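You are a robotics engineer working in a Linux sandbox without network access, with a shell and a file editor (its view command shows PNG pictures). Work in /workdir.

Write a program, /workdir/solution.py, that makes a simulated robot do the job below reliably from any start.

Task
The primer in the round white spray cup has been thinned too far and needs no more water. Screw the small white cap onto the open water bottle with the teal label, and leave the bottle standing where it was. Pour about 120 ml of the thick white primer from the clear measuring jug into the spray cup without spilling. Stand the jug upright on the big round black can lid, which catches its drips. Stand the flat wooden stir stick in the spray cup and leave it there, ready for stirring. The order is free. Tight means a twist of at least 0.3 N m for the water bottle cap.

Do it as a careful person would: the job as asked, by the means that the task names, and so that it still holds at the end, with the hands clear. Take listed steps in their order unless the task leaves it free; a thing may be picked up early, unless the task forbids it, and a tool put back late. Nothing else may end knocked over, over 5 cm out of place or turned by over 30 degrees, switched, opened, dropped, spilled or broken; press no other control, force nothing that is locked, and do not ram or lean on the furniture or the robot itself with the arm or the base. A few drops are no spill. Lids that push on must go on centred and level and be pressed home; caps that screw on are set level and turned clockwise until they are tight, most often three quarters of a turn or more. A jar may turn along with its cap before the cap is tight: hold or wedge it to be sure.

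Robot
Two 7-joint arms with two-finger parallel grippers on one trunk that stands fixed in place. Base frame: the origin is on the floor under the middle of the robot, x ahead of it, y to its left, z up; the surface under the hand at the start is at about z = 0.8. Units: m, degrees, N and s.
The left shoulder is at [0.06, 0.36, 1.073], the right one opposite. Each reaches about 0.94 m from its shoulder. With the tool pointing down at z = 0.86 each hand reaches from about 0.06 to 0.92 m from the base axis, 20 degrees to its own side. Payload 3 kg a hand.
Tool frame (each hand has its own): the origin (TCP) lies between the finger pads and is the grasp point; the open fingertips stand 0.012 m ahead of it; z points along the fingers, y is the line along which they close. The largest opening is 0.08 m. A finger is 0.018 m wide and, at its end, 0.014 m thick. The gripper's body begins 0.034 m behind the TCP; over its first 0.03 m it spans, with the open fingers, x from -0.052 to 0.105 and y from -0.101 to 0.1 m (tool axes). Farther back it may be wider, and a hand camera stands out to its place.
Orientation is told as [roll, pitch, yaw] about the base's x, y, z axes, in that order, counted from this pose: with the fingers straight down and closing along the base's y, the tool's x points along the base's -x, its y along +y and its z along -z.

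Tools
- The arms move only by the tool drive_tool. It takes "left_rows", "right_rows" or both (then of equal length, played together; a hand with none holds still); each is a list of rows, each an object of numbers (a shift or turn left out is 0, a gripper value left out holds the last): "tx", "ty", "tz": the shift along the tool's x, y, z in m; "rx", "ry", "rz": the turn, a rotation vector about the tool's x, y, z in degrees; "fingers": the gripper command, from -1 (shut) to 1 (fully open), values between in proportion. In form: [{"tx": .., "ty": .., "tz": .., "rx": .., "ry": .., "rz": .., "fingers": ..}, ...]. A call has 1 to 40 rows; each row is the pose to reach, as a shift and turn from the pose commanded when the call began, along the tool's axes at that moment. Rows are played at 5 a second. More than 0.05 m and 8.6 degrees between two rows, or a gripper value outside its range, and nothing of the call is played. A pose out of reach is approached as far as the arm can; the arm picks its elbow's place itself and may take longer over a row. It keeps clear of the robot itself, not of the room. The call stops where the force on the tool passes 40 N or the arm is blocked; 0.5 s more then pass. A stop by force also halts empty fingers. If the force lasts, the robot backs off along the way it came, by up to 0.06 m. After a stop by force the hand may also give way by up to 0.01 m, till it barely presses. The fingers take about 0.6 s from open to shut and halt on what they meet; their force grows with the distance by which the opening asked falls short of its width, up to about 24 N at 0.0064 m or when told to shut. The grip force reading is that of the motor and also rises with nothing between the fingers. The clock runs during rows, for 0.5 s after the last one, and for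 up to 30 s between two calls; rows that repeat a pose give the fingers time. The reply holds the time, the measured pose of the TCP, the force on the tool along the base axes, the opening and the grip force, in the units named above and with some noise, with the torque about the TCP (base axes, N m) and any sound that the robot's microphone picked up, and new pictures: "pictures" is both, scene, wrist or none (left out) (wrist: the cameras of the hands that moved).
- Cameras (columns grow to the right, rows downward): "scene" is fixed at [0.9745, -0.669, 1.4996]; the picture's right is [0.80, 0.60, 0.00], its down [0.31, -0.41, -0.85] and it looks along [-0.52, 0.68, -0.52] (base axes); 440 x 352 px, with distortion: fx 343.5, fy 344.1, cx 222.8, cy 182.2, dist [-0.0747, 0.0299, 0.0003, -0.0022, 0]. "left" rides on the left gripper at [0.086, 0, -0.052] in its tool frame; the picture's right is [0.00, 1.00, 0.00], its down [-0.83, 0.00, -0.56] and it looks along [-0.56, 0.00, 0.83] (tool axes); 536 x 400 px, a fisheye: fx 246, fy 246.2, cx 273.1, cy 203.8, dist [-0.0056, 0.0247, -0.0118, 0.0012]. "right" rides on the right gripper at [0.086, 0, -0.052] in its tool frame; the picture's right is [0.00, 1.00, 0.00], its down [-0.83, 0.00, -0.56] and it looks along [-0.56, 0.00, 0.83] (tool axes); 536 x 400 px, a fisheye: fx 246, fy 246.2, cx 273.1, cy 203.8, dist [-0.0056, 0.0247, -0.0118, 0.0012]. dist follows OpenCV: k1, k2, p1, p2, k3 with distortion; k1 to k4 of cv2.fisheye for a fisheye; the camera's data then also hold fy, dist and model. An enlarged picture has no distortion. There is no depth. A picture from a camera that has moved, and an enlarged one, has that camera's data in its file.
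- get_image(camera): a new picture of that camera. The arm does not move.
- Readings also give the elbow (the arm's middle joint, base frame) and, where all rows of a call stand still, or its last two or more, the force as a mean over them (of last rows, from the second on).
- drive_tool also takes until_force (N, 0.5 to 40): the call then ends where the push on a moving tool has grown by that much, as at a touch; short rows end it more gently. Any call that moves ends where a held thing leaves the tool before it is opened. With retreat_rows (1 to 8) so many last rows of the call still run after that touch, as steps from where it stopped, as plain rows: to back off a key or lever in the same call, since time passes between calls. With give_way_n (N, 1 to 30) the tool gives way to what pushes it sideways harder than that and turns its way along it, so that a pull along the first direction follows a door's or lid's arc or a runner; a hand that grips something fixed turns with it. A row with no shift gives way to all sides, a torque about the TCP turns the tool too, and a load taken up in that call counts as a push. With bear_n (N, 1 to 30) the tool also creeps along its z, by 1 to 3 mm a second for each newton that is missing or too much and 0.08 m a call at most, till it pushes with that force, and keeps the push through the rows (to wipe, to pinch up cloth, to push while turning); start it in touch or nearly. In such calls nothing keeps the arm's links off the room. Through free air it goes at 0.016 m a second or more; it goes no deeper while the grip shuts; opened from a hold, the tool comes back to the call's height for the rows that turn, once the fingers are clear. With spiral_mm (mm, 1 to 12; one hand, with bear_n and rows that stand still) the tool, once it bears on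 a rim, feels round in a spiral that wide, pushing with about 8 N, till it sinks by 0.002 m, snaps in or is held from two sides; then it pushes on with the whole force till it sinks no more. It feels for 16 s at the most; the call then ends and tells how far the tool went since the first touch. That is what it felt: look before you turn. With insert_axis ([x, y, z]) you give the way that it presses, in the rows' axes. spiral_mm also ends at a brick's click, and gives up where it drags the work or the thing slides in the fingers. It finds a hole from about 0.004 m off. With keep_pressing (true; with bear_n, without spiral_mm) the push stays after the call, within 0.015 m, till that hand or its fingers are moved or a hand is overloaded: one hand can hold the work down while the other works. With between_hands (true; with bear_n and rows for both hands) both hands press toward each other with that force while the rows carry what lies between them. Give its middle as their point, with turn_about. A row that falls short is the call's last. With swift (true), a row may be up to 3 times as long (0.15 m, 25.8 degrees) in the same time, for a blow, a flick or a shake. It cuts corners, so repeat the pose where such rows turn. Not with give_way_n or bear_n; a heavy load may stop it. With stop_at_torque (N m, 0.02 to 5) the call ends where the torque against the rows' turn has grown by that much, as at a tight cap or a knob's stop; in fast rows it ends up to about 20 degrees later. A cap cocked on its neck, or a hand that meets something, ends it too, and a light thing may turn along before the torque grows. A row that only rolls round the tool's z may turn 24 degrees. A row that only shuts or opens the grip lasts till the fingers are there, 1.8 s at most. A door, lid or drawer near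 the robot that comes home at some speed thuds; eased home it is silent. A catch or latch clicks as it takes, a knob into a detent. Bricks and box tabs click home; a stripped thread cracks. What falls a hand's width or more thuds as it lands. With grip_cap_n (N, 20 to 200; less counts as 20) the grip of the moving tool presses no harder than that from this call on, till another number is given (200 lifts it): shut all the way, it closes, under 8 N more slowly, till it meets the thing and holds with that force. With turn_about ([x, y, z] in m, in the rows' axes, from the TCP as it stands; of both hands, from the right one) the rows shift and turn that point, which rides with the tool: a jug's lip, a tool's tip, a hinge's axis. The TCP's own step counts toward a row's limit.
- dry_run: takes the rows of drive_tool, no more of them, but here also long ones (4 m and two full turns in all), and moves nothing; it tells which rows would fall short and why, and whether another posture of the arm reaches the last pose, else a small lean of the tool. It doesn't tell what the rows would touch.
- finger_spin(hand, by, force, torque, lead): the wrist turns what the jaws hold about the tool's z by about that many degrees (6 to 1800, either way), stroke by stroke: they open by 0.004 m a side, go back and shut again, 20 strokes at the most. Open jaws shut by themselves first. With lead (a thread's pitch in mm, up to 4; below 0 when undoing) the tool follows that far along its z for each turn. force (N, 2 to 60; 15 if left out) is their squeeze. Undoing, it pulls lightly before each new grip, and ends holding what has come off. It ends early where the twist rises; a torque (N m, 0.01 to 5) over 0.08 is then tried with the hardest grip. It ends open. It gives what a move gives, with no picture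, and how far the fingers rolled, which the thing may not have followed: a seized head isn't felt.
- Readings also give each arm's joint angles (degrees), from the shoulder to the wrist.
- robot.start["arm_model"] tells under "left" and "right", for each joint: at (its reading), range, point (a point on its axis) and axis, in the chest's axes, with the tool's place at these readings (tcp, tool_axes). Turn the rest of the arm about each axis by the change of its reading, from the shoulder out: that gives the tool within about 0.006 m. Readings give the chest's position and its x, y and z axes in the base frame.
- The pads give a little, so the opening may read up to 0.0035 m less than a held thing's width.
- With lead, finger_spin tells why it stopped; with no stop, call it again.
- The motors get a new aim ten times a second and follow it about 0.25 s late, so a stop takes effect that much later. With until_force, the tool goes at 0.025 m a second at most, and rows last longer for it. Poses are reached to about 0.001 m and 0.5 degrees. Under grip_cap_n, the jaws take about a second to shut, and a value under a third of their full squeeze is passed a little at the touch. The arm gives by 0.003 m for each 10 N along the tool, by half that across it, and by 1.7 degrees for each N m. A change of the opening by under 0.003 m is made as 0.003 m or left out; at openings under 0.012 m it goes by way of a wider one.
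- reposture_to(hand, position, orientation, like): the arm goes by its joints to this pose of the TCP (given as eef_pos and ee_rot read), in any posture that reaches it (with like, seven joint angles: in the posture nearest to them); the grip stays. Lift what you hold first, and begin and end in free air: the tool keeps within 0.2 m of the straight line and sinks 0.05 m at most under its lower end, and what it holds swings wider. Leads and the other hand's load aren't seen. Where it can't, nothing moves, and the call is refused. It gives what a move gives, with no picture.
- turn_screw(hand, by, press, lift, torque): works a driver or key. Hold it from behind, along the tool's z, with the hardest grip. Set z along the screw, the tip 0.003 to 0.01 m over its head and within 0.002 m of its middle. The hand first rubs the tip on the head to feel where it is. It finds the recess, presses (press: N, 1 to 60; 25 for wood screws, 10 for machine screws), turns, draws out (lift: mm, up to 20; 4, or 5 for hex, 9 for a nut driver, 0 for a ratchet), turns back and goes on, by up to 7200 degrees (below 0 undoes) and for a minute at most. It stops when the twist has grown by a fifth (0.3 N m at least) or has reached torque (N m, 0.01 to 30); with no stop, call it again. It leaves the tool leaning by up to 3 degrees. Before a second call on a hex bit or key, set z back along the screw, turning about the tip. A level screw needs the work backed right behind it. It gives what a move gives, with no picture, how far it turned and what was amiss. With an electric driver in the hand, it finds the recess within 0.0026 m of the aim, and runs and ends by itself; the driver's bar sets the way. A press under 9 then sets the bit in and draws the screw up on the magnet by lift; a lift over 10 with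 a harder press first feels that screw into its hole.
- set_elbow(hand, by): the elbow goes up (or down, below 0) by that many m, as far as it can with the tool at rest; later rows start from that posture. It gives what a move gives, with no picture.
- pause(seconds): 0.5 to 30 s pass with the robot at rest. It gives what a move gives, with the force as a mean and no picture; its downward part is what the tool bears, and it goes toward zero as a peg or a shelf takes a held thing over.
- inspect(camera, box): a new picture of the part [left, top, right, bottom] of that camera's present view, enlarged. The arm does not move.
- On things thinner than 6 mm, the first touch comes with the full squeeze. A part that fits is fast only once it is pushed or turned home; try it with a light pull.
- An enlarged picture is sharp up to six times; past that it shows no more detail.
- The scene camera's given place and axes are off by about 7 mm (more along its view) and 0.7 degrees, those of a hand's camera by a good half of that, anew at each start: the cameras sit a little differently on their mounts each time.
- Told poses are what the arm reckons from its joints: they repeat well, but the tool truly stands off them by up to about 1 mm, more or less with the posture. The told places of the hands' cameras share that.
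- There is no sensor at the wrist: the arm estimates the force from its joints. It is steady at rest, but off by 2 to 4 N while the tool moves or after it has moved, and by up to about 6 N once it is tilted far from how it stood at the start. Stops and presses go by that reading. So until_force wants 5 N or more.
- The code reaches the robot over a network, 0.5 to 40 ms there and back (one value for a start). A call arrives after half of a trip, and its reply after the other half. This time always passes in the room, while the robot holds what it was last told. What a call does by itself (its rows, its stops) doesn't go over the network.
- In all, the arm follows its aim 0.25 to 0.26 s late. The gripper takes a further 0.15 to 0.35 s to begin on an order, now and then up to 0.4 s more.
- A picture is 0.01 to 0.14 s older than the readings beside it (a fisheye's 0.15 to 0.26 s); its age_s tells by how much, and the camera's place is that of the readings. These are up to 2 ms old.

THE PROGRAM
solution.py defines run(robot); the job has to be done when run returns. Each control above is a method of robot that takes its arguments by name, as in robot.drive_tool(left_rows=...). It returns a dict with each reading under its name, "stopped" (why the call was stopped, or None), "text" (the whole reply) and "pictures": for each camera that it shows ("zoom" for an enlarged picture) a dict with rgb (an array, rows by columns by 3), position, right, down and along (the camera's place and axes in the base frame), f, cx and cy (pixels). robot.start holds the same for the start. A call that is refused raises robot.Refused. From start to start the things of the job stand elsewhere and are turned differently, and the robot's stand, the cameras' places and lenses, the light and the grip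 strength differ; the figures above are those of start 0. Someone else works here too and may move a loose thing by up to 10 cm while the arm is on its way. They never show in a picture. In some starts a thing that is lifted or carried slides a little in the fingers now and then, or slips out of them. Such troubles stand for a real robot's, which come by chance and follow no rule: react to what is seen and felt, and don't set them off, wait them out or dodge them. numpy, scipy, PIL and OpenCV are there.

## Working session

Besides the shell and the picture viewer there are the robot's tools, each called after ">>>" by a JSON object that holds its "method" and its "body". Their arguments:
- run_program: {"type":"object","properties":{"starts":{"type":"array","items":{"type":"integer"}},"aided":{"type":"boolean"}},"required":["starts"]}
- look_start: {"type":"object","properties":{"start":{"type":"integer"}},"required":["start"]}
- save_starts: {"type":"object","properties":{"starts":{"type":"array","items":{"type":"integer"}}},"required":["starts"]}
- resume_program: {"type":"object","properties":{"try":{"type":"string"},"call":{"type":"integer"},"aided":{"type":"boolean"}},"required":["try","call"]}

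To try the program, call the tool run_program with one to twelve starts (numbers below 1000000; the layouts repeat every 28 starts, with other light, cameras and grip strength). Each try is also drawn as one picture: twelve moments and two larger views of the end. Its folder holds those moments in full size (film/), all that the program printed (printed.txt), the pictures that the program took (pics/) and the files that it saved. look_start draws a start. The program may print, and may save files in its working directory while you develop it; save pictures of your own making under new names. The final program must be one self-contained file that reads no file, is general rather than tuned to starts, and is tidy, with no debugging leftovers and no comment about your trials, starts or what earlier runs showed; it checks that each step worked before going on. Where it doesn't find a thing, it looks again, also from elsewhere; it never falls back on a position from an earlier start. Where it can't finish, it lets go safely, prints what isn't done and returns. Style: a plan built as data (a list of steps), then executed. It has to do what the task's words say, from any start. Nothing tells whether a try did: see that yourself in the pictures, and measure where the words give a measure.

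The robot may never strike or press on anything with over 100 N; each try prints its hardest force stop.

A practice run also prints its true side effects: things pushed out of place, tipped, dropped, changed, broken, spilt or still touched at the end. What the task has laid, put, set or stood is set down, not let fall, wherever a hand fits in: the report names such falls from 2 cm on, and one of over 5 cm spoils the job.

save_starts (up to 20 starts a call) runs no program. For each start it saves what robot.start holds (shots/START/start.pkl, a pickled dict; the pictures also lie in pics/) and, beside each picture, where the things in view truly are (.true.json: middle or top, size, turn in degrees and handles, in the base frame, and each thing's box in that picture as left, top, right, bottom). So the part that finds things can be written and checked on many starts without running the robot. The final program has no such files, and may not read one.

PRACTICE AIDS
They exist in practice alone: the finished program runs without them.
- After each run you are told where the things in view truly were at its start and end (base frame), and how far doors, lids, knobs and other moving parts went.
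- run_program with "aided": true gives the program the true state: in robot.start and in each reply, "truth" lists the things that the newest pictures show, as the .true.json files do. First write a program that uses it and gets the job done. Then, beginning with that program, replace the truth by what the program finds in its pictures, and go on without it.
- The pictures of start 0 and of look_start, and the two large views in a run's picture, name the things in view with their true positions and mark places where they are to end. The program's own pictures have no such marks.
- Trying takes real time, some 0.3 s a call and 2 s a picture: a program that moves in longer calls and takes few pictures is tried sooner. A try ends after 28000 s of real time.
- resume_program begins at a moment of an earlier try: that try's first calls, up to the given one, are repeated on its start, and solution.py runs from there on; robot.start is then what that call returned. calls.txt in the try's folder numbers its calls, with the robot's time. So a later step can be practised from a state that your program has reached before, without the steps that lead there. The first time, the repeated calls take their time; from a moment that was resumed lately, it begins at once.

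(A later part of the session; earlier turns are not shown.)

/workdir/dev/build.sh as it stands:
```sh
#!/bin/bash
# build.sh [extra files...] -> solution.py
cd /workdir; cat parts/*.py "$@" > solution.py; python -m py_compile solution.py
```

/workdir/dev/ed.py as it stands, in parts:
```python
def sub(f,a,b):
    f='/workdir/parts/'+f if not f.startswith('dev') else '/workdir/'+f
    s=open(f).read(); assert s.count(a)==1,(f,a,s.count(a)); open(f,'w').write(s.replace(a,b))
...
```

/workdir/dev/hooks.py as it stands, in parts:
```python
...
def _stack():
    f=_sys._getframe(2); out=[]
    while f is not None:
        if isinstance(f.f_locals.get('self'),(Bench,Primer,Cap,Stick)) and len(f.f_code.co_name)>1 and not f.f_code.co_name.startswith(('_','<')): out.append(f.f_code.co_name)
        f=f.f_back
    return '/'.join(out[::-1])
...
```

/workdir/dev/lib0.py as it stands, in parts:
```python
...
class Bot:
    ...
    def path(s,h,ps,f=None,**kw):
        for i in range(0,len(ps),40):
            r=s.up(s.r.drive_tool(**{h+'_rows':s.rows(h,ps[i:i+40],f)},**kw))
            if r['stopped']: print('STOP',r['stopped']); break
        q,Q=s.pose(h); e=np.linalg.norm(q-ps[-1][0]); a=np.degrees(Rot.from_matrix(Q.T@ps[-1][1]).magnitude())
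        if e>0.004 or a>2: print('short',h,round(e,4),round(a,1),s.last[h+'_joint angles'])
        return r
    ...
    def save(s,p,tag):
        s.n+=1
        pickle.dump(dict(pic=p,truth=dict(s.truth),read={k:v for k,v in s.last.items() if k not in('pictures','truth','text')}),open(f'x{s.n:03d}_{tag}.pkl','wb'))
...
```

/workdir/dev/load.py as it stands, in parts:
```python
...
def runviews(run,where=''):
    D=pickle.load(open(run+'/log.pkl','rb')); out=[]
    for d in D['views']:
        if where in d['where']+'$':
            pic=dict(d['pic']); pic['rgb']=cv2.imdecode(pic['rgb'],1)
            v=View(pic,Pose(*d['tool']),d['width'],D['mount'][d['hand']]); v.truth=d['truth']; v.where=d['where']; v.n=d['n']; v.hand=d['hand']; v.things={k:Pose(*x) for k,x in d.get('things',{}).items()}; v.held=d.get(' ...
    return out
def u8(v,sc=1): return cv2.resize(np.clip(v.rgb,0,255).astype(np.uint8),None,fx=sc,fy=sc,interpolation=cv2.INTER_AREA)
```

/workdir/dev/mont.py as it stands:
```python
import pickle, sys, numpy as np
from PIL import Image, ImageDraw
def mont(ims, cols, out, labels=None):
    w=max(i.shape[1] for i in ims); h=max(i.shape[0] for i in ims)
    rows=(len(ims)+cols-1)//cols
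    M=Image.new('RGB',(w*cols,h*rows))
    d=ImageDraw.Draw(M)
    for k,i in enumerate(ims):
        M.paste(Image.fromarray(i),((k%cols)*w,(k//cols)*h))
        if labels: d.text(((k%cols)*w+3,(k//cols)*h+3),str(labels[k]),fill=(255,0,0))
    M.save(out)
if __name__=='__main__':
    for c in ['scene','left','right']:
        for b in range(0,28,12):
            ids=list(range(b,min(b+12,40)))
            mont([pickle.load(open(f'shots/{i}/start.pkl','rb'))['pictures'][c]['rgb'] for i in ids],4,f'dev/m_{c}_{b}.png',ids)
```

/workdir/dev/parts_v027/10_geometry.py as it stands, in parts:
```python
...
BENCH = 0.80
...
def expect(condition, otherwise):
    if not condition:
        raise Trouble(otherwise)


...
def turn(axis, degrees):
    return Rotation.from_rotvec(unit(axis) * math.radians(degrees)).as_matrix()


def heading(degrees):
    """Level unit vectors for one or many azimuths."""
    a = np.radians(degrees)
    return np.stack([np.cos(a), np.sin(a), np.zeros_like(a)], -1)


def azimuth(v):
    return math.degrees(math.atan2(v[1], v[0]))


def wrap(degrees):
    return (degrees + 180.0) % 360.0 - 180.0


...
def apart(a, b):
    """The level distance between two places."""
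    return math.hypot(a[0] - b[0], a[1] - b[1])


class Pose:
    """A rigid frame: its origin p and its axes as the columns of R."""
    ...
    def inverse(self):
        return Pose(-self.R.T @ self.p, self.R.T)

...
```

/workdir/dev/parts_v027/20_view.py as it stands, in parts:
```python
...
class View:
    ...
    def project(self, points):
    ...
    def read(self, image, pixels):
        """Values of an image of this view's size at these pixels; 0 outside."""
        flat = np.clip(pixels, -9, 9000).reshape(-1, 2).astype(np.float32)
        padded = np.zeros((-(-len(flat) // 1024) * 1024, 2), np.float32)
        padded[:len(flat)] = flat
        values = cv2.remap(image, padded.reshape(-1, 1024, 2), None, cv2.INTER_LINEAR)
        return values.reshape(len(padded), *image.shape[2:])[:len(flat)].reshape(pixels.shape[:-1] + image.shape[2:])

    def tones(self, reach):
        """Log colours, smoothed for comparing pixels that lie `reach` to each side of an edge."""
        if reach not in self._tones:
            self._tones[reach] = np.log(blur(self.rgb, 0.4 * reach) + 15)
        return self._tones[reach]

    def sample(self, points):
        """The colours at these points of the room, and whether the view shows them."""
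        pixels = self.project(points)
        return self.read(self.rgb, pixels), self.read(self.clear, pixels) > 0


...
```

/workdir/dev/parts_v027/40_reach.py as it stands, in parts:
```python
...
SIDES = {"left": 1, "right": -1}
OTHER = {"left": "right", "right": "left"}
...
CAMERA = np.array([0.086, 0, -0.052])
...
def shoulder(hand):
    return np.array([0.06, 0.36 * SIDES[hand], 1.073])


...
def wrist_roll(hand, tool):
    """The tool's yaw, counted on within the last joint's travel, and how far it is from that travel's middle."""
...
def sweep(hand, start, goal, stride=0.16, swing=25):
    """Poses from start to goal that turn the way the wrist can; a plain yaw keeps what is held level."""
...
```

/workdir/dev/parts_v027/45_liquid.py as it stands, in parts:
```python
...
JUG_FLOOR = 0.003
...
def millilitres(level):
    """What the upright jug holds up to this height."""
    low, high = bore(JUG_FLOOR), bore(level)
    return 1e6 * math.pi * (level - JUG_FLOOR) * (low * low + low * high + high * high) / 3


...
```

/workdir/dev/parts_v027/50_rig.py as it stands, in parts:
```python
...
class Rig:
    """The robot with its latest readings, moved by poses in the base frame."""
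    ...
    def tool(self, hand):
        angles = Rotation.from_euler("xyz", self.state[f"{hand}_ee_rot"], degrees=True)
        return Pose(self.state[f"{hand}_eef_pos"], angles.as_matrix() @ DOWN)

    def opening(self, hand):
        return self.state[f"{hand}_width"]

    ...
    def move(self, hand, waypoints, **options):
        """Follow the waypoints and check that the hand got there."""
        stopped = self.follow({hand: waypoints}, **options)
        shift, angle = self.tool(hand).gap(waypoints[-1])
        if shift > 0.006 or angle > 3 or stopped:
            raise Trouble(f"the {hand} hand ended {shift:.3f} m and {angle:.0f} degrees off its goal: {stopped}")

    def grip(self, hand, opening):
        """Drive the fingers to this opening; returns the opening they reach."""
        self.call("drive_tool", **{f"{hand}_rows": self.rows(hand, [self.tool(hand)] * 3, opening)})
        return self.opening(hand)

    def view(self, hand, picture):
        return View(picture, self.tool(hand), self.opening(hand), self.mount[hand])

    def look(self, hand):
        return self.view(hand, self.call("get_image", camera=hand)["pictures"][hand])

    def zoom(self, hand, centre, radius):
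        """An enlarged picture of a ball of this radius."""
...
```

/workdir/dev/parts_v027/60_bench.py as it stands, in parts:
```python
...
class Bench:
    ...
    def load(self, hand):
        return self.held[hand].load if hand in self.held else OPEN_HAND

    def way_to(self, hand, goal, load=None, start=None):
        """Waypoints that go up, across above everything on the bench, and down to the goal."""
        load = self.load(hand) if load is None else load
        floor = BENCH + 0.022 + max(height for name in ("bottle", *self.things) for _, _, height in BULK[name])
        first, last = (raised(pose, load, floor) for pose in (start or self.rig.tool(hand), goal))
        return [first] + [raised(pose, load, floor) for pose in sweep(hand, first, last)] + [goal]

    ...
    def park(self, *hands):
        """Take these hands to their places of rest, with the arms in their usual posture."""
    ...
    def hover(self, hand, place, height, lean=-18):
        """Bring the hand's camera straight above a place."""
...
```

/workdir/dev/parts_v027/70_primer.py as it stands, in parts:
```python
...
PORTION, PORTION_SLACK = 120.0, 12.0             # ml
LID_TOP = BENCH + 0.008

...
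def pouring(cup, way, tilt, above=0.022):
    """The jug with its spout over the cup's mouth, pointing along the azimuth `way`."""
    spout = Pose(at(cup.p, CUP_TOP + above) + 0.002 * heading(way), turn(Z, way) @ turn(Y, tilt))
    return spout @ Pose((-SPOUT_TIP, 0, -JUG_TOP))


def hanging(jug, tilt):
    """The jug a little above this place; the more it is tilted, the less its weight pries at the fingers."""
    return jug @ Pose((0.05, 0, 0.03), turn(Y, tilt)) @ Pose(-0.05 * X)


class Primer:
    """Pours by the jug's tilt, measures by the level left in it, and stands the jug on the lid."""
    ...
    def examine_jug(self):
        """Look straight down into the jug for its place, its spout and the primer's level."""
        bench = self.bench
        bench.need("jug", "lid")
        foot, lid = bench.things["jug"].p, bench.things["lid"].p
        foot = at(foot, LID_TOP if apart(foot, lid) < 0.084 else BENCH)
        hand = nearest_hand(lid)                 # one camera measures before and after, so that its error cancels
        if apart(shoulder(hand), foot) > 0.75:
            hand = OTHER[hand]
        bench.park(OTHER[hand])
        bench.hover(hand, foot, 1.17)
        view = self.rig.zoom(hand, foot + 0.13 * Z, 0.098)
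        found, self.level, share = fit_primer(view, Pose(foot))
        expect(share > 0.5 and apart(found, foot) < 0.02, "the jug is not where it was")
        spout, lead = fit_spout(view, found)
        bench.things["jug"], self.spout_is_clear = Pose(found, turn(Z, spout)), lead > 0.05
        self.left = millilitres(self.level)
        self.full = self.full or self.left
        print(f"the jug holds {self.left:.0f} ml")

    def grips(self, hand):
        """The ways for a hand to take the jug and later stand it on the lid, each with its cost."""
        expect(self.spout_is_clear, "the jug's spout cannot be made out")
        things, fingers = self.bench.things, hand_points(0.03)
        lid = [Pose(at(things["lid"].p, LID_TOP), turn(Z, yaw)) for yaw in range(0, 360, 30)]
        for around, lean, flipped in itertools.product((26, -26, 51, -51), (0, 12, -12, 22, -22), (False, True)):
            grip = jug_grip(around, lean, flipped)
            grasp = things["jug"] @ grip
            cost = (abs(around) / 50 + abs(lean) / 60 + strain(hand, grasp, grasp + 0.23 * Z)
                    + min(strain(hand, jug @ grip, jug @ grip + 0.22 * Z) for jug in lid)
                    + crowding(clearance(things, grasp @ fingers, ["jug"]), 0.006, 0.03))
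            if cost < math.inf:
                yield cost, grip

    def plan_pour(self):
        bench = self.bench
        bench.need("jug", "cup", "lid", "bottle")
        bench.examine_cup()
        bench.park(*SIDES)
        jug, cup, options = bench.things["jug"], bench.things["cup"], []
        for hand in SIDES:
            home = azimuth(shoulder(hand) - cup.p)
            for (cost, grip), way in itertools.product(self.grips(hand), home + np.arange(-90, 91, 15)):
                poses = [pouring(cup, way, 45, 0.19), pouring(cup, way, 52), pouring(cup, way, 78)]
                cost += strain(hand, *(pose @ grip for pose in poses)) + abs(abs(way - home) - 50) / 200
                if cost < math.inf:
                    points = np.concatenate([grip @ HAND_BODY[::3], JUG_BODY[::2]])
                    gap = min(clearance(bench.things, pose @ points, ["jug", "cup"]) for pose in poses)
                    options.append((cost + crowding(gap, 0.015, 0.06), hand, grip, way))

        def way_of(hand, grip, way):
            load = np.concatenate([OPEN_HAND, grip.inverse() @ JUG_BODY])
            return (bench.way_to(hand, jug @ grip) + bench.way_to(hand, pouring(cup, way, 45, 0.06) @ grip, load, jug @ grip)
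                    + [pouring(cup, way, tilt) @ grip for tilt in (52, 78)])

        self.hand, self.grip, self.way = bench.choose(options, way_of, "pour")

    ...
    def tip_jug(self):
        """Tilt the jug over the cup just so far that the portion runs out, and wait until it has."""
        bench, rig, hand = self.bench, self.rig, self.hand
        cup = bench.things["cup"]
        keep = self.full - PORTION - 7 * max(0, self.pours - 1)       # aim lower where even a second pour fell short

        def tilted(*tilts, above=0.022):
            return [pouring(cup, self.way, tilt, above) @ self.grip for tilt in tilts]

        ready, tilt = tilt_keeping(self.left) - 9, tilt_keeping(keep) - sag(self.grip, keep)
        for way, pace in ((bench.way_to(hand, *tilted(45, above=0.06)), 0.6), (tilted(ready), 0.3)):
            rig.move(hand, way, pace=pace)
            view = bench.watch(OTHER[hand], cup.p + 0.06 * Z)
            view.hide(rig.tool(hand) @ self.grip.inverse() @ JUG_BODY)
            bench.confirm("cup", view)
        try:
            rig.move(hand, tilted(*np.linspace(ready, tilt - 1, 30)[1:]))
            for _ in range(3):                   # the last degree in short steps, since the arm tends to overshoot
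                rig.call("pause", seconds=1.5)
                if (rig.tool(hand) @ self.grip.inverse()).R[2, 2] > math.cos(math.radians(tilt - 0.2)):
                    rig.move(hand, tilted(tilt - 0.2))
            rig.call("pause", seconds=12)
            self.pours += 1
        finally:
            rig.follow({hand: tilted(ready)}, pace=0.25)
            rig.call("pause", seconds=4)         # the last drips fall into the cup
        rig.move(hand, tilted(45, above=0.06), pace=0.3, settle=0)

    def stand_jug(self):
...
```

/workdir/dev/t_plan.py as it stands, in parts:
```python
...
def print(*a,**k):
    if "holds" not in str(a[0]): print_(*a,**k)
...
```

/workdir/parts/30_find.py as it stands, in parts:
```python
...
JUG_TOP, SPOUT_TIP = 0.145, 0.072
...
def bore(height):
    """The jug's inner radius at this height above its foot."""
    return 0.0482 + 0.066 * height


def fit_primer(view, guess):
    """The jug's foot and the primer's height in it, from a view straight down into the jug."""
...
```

```bash
cd /workdir; cat > /tmp/e3.py <<'EOF'
import sys; sys.path.insert(0,'dev')
from ed import *
f='70_primer.py'
sub(f,'LID_TOP = BENCH + 0.008','LID_TOP = BENCH + 0.0088')
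sub(f,'expect(share > 0.5 and apart(found, foot) < 0.02','expect(share > 0.7 and apart(found, foot) < 0.02')
sub(f,'itertools.product((26, -26, 51, -51), (0, 12','itertools.product((26, -26), (0, 12')
sub(f,'cost = (abs(around) / 50 + abs(lean) / 60 +','cost = (abs(lean) / 60 +')
sub(f,'''def hanging(jug, tilt):''','''def approach(hand, cup, way):
    """The tilted jug high over the cup, drawn back toward the shoulder to spare the arm's reach."""
    return pouring(cup, way, 45, 0.19) + 0.06 * heading(azimuth(shoulder(hand) - cup.p))


def hanging(jug, tilt):''')
sub(f,'poses = [pouring(cup, way, 45, 0.19), pouring(cup, way, 52), pouring(cup, way, 78)]','poses = [approach(hand, cup, way), pouring(cup, way, 45, 0.06), pouring(cup, way, 52), pouring(cup, way, 78)]')
sub(f,'''            return (bench.way_to(hand, jug @ grip) + bench.way_to(hand, pouring(cup, way, 45, 0.06) @ grip, load, jug @ grip)
                    + [pouring(cup, way, tilt) @ grip for tilt in (52, 78)])''','''            return (bench.way_to(hand, jug @ grip) + bench.way_to(hand, approach(hand, cup, way) @ grip, load, jug @ grip)
                    + [pouring(cup, way, 45, 0.06) @ grip] + [pouring(cup, way, tilt) @ grip for tilt in (52, 78)])''')
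sub(f,'''        for way, pace in ((bench.way_to(hand, *tilted(45, above=0.06)), 0.6), (tilted(ready), 0.3)):''','''        high = approach(hand, cup, self.way) @ self.grip
        for way, pace in ((bench.way_to(hand, high) + tilted(45, above=0.06), 0.6), (tilted(ready), 0.3)):''')
sub(f,'''        rig.move(hand, tilted(45, above=0.06), pace=0.3, settle=0)
''','''        rig.move(hand, tilted(45, above=0.06) + [high], pace=0.4, settle=0)
''')
EOF
python /tmp/e3.py; (POUR=1 python dev/t_plan.py $(seq 0 13) > /tmp/p1.txt 2>&1 & POUR=1 python dev/t_plan.py $(seq 14 27) > /tmp/p2.txt 2>&1; wait); cat /tmp/p1.txt /tmp/p2.txt | sed 's/ | repo//'; cat dev/x_jug.py; python - <<'EOF'
exec(open('/workdir/dev/load.py').read())
V=runviews('runs/026_start133'); print([(v.n,v.where,v.hand,v.rgb.shape) for v in V if 'survey' not in v.where])
EOF
```

```text
0 pour[l] 0.7+0.0 ar26 le-22 | the lid[l] 0.2+0.0 t25 1s
1 pour[l] 0.4+0.0 ar26 le0 | the lid[l] 0.0+0.0 t25 1s
2 pour[r] 0.9+0.0 ar-26 le-12 | the lid[r] 0.7+0.0 t25 1s
3 pour[l] 0.0+0.0 ar26 le0 | the lid[l] 0.0+0.0 t25 1s
4 pour[l] 0.2+0.0 ar26 le0 | the lid[l] 0.4+0.0 t25 1s
5 pour[l] 0.0+0.0 ar-26 le0 | the lid[l] 0.1+0.0 t25 1s
6 pour[l] 0.3+0.0 ar-26 le0 | the lid[l] 0.0+0.0 t25 1s
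7 pour[r] 0.2+0.0 ar-26 le0 | the lid[r] 0.4+0.0 t25 1s
8 pour[l] 0.1+0.0 ar26 le0 | the lid[l] 0.2+0.0 t25 1s
9 pour[l] 0.0+0.0 ar26 le0 | the lid[l] 0.4+0.0 t25 1s
10 pour[l] 0.0+0.0 ar-26 le0 | the lid[l] 0.1+0.1 t25 1s
11 pour[r] 0.1+0.0 ar26 le0 | the lid[r] 0.4+0.0 t25 1s
12 pour[l] 0.0+0.0 ar-26 le0 | the lid[l] 0.0+0.0 t25 1s
13 pour[l] 0.3+0.0 ar26 le-12 | the lid[l] 0.4+0.0 t25 1s
14 pour[r] 1.4+0.0 ar-26 le-22 | the lid[r] 0.7+0.0 t25 1s
15 pour[l] 0.8+0.0 ar-26 le-22 | the lid[l] 0.2+0.0 t25 1s
16 pour[r] 0.4+0.0 ar-26 le-12 | the lid[r] 0.1+0.0 t25 1s
17 pour[l] 0.0+0.0 ar26 le0 | the lid[l] 0.1+0.0 t25 1s
18 pour[r] 0.2+0.0 ar26 le0 | the lid[r] 0.8+0.0 t25 1s
19 pour[l] 0.0+0.0 ar26 le0 | the lid[l] 0.1+0.0 t25 1s
20 pour[l] 0.0+0.0 ar26 le0 | the lid[l] 0.1+0.0 t25 1s
21 pour[l] 0.9+0.0 ar-26 le-22 | the lid[l] 0.0+0.0 t25 0s
22 pour[l] 0.0+0.0 ar-26 le0 | the lid[l] 0.0+0.0 t25 1s
23 pour[l] 0.0+0.0 ar-26 le0 | the lid[l] 0.0+0.0 t25 1s
24 pour[l] 0.3+0.0 ar26 le-12 | the lid[l] 0.3+0.0 t25 1s
25 pour[r] 0.4+0.0 ar-26 le-12 | the lid[r] 0.4+0.0 t25 1s
26 pour[r] 1.3+0.0 ar26 le-12 | the lid[r] 1.5+0.4 t25 1s
27 pour[l] 0.5+0.0 ar26 le-22 | the lid[l] 0.0+0.0 t25 1s

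_mp=make_plan
def make_plan(bench): return _mp(bench)[:2]
_call2=Rig.call
def _spy(self,name,**a):
    r=_call2(self,name,**a)
    b=_OBJ.get('bench')
    for h,x in list(getattr(b,'held',{}).items()):
        if x.name=='jug' and name=='drive_tool' and h+'_rows' in a and 'release' not in _stack() and self.opening(h)>0.002:
            self.look(h)
    return r
Rig.call=_spy
[(8, 'examine_jug', 'left', (536, 536, 3)), (10, 'plan_pour/examine_cup', 'left', (536, 536, 3)), (14, 'take_jug', 'left', (400, 536, 3)), (19, 'take_jug/take', 'left', (400, 536, 3)), (21, 'tip_jug', 'left', (400, 536, 3)), (23, 'tip_jug/watch', 'right', (536, 536, 3)), (25, 'tip_jug', 'left', (400, 536, 3)), (27, 'tip_jug/watch', 'right', (536, 536, 3)), (29, 'tip_jug', 'left', (400, 536, 3)), (32, 'tip_jug', 'left', (400, 536, 3)), (35, 'tip_jug', 'left', (400, 536, 3)), (39, 'tip_jug', 'left', (400, 536, 3)), (42, 'tip_jug', 'left', (400, 536, 3)), (45, 'stand_jug', 'left', (400, 536, 3)), (47, 'stand_jug/watch', 'right', (536, 536, 3)), (49, 'stand_jug/lower', 'left', (400, 536, 3)), (58, 'examine_jug', 'left', (536, 536, 3)), (60, 'plan_pour/examine_cup', 'left', (536, 536, 3)), (65, 'take_jug', 'left', (400, 536, 3)), (70, 'take_jug/take', 'left', (400, 536, 3)), (72, 'tip_jug', 'left', (400, 536, 3)), (74, 'tip_jug/watch', 'right', (536, 536, 3)), (76, 'tip_jug', 'left', (400, 536, 3)), (78, 'tip_jug/watch', 'right', (536, 536, 3)), (80, 'tip_jug', 'left', (400, 536, 3)), (83, 'tip_jug', 'left', (400, 536, 3)), (88, 'tip_jug', 'left', (400, 536, 3)), (91, 'tip_jug', 'left', (400, 536, 3)), (94, 'stand_jug', 'left', (400, 536, 3)), (96, 'stand_jug/watch', 'right', (536, 536, 3)), (98, 'stand_jug/lower', 'left', (400, 536, 3)), (107, 'examine_jug', 'left', (536, 536, 3)), (110, 'examine_jug', 'left',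 (536, 536, 3))]
```

```bash
cd /workdir; python - <<'EOF'
exec(open('/workdir/dev/load.py').read())
ims=[]
for r in ('120','122','114'):
    V=[v for v in runviews('runs/026_start'+r) if v.where in('take_jug/take','tip_jug')]
    for v in (V[0],V[2],V[4]): ims.append(u8(v,0.85))
Image.fromarray(np.vstack([np.hstack(ims[i:i+3]) for i in (0,3,6)])).save('/tmp/a.png')
EOF
```

```text
(no output)
```

View /tmp/a.png

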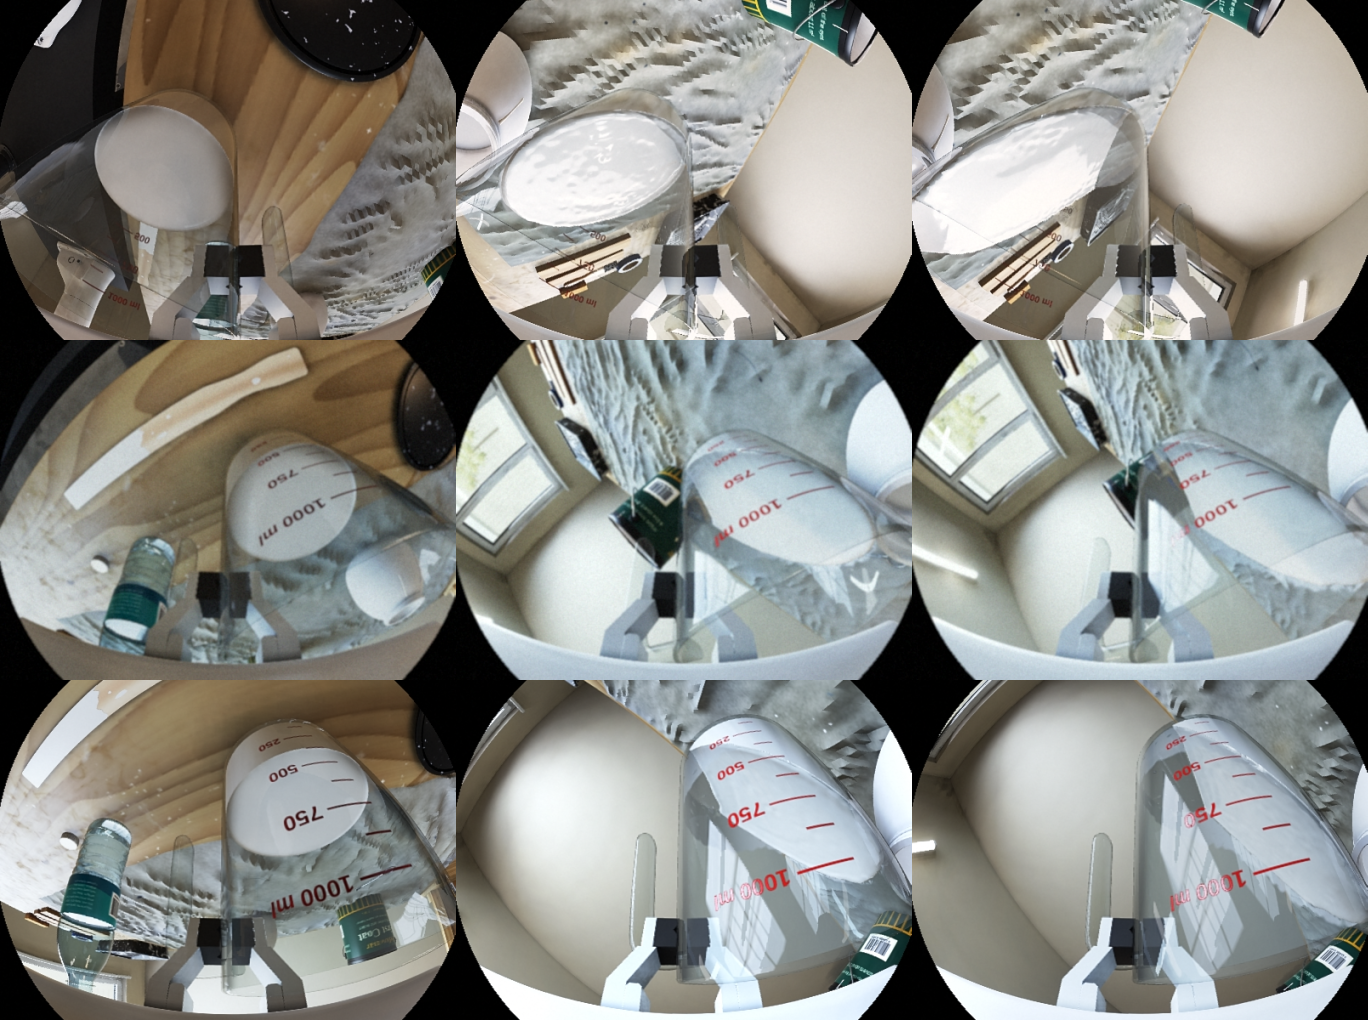

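```bash
cd /workdir; cat > dev/t_marks0.py <<'EOF'
exec(open('/workdir/dev/load.py').read())
ims=[]
for r in ('120','122','114','118','127','133'):
    VV=runviews('runs/026_start'+r); jug=[v for v in VV if v.where=='take_jug'][0].things['jug']
    v=[v for v in VV if v.where=='take_jug/take'][0]; h=v.hand; g=Pose(*v.held[h][1:]); grip=jug.inverse()@g
    a=np.arange(-180,180,0.5); H=np.arange(0.145,0,-0.0005)
    P=(bore(H)+0.002)[:,None,None]*heading(a)[None]+H[:,None,None]*Z
    rgb,seen=v.sample(v.tool@grip.inverse()@P); ims.append(np.clip(rgb,0,255).astype(np.uint8))
    print(r,h,wrap(azimuth(grip.p)-180).__round__(),(grip@CAMERA).round(3))
Image.fromarray(np.vstack([np.hstack(ims[i:i+2]) for i in (0,2,4)])).save('/tmp/a.png')
EOF
python dev/t_marks0.py
```

```text
120 left 26 [-0.017 -0.104  0.169]
122 left -26 [-0.017  0.104  0.169]
114 right -26 [-0.009  0.115  0.14 ]
118 left -26 [-0.011  0.111  0.154]
127 left -26 [-0.01   0.115  0.142]
133 left -37 [0.012 0.115 0.141]
```

View /tmp/a.png

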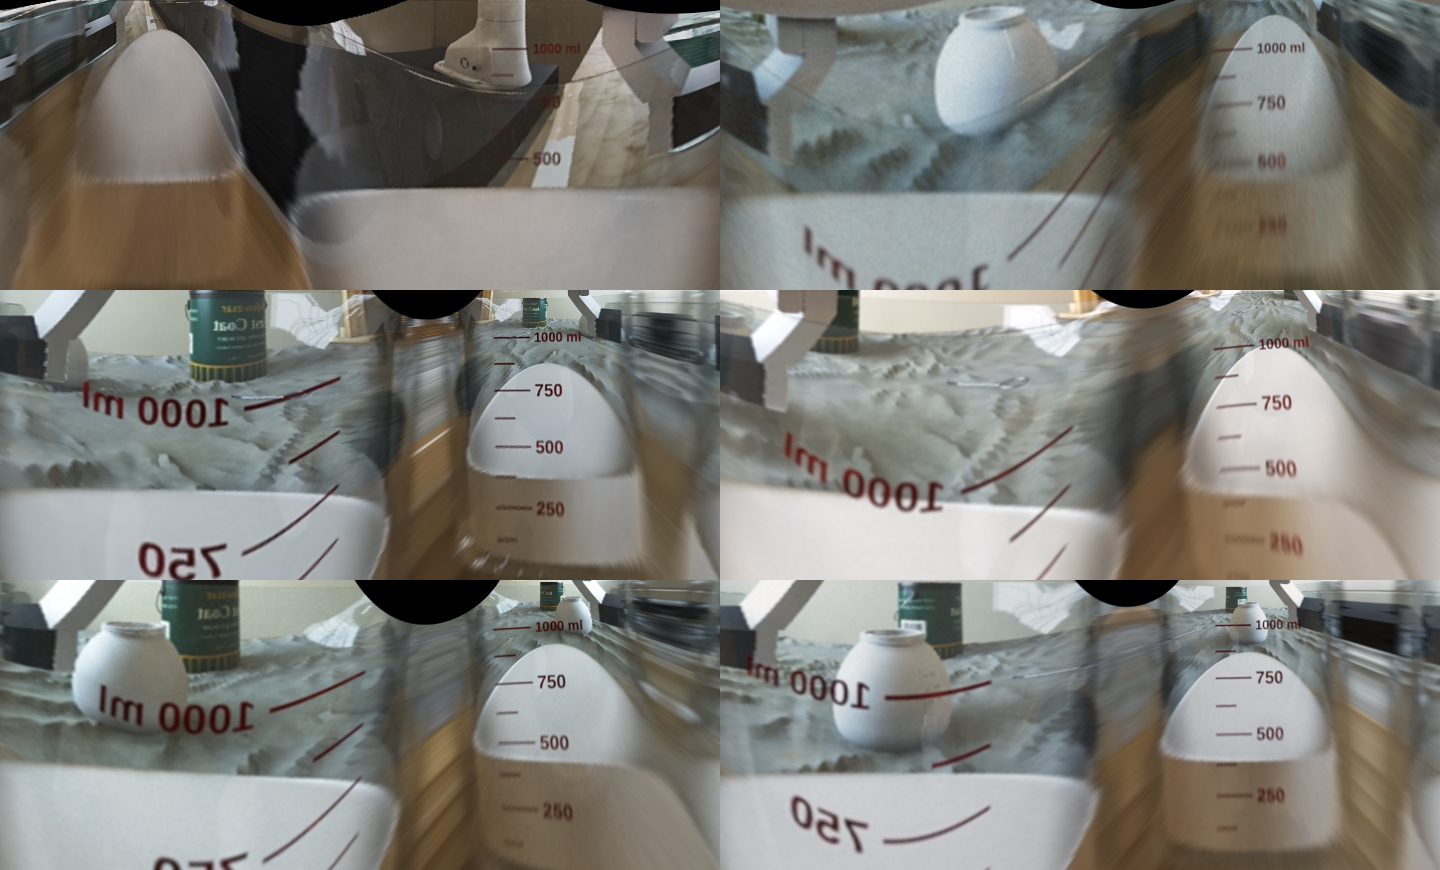

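```bash
cd /workdir; cat > dev/marks.py <<'EOF'
def scale_marks(a0=67.5,a1=85,a2=78,t0=86.5,size=0.95,pitch=1.0,dh=0.0,thick=3):
    ink = np.zeros((725, 400), np.uint8)          # rows of 0.2 mm; columns of 0.2 degrees from 60
    heights=np.linspace(JUG_FLOOR, JUG_TOP, 100)
    for volume in range(125, 1001, 125):
        row = round((JUG_TOP - dh - np.interp(volume, millilitres(heights), heights)) / 0.0002)
        cv2.line(ink, (round((a0-60)*5), row), (round(((a2 if volume % 250 else a1)-60)*5), row), 1, thick)
        if volume % 250 == 0:
            cv2.putText(ink, f"{volume}" + " ml" * (volume == 1000), (round((t0-60)*5), row + 11), cv2.FONT_HERSHEY_SIMPLEX, size, 1, thick)
    return ink
def redness(view):
    t=view.tones(2); return np.clip(t[...,0]-2*t[...,1]+t[...,2],0,0.6)*view.clear
def unwrapped(v,jug,img=None):
    a=60+np.arange(400)/5; H=JUG_TOP-0.0002*np.arange(725)
    P=(bore(H)+0.002)[:,None,None]*heading(a)[None]+H[:,None,None]*Z
    return v.read(v.rgb if img is None else img,v.project(jug@P))
EOF
cat > dev/t_marks1.py <<'EOF'
exec(open('/workdir/dev/load.py').read()); exec(open('/workdir/dev/marks.py').read())
print(cv2.__version__)
ims=[]; ink=scale_marks()
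for r in ('026_start114','026_start133','026_start122','026_start120'):
    VV=runviews('runs/'+r); v=[v for v in VV if v.where=='take_jug'][0]; jug=v.things['jug']
    if r[-3:] in('114','122'):
        v=[v for v in VV if v.where=='take_jug/take'][0]; jug=v.tool@Pose(*v.held[v.hand][1:]).inverse()@jug
    im=np.clip(unwrapped(v,jug),0,255).astype(np.uint8)[:,:300]; o=im.copy(); o[ink[:,:300]>0]=o[ink[:,:300]>0]*0.5+(0,0,127); ims+=[o]
    if r[-3:]=='114': ims+=[np.repeat((unwrapped(v,jug,redness(v))[:,:300,None]*420).astype(np.uint8),3,2)]
Image.fromarray(np.hstack(ims)).save('/tmp/a.png')
EOF
python dev/t_marks1.py
```

```text
4.12.0
```

View /tmp/a.png

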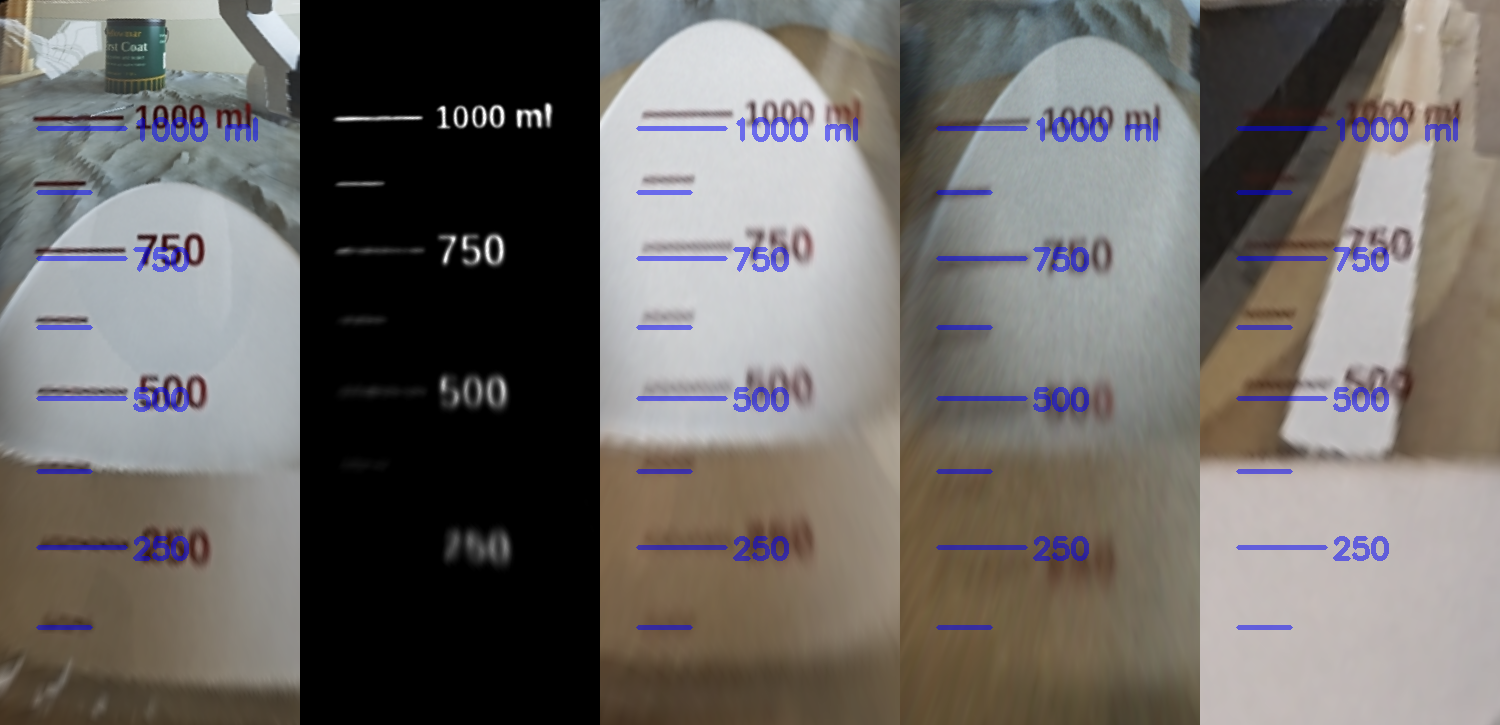

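```bash
cd /workdir; cat > dev/x_marks.py <<'EOF'

_mp=make_plan
def make_plan(bench):
    p=_mp(bench)[:1]; _OBJ['primer']=p[0].look.__self__; return p
def _marks(rig,h,jug): rig.zoom(h,jug@(0,0.035,0.075),0.06)
_grip=Rig.grip
def _g(self,h,o):
    if o==0: _marks(self,h,_OBJ['bench'].things['jug'])
    r=_grip(self,h,o)
    if o==0: _marks(self,h,_OBJ['bench'].things['jug'])
    return r
Rig.grip=_g
_call2=Rig.call
def _spy(self,name,**a):
    r=_call2(self,name,**a)
    b=_OBJ.get('bench')
    for h,x in list(getattr(b,'held',{}).items()):
        if (name=='drive_tool' and h+'_rows' in a or name=='pause' and a['seconds']>10) and 'release' not in _stack() and self.opening(h)>0.002:
            _marks(self,h,self.tool(h)@_OBJ['primer'].grip.inverse())
    return r
Rig.call=_spy
_ex=Primer.examine_jug
def more_views(self):
    _ex(self); b=self.bench; foot=b.things['jug'].p; out=[]
    for hand in SIDES:
        if apart(shoulder(hand),foot)>0.75: continue
        b.park(OTHER[hand])
        for H,dy in ((1.17,0),(1.1,80)):
            try:
                b.hover(hand,foot,H)
                if dy:
                    t=self.rig.tool(hand); c=t@CAMERA; R=turn(Z,-dy*np.sign(wrist_roll(hand,t)[1]))@t.R
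                    self.rig.move(hand,sweep(hand,t,Pose(c-R@CAMERA,R)))
                f,l,s=fit_primer(self.rig.zoom(hand,foot+0.13*Z,0.098),Pose(foot)); out.append('%s%.2f %.0f'%(hand[0],H,millilitres(l)))
            except Trouble as e: pass
    print('   more:',*out)
Primer.examine_jug=more_views
EOF
dev/build.sh dev/hooks.py dev/x_marks.py
```

```text
(no output)
```

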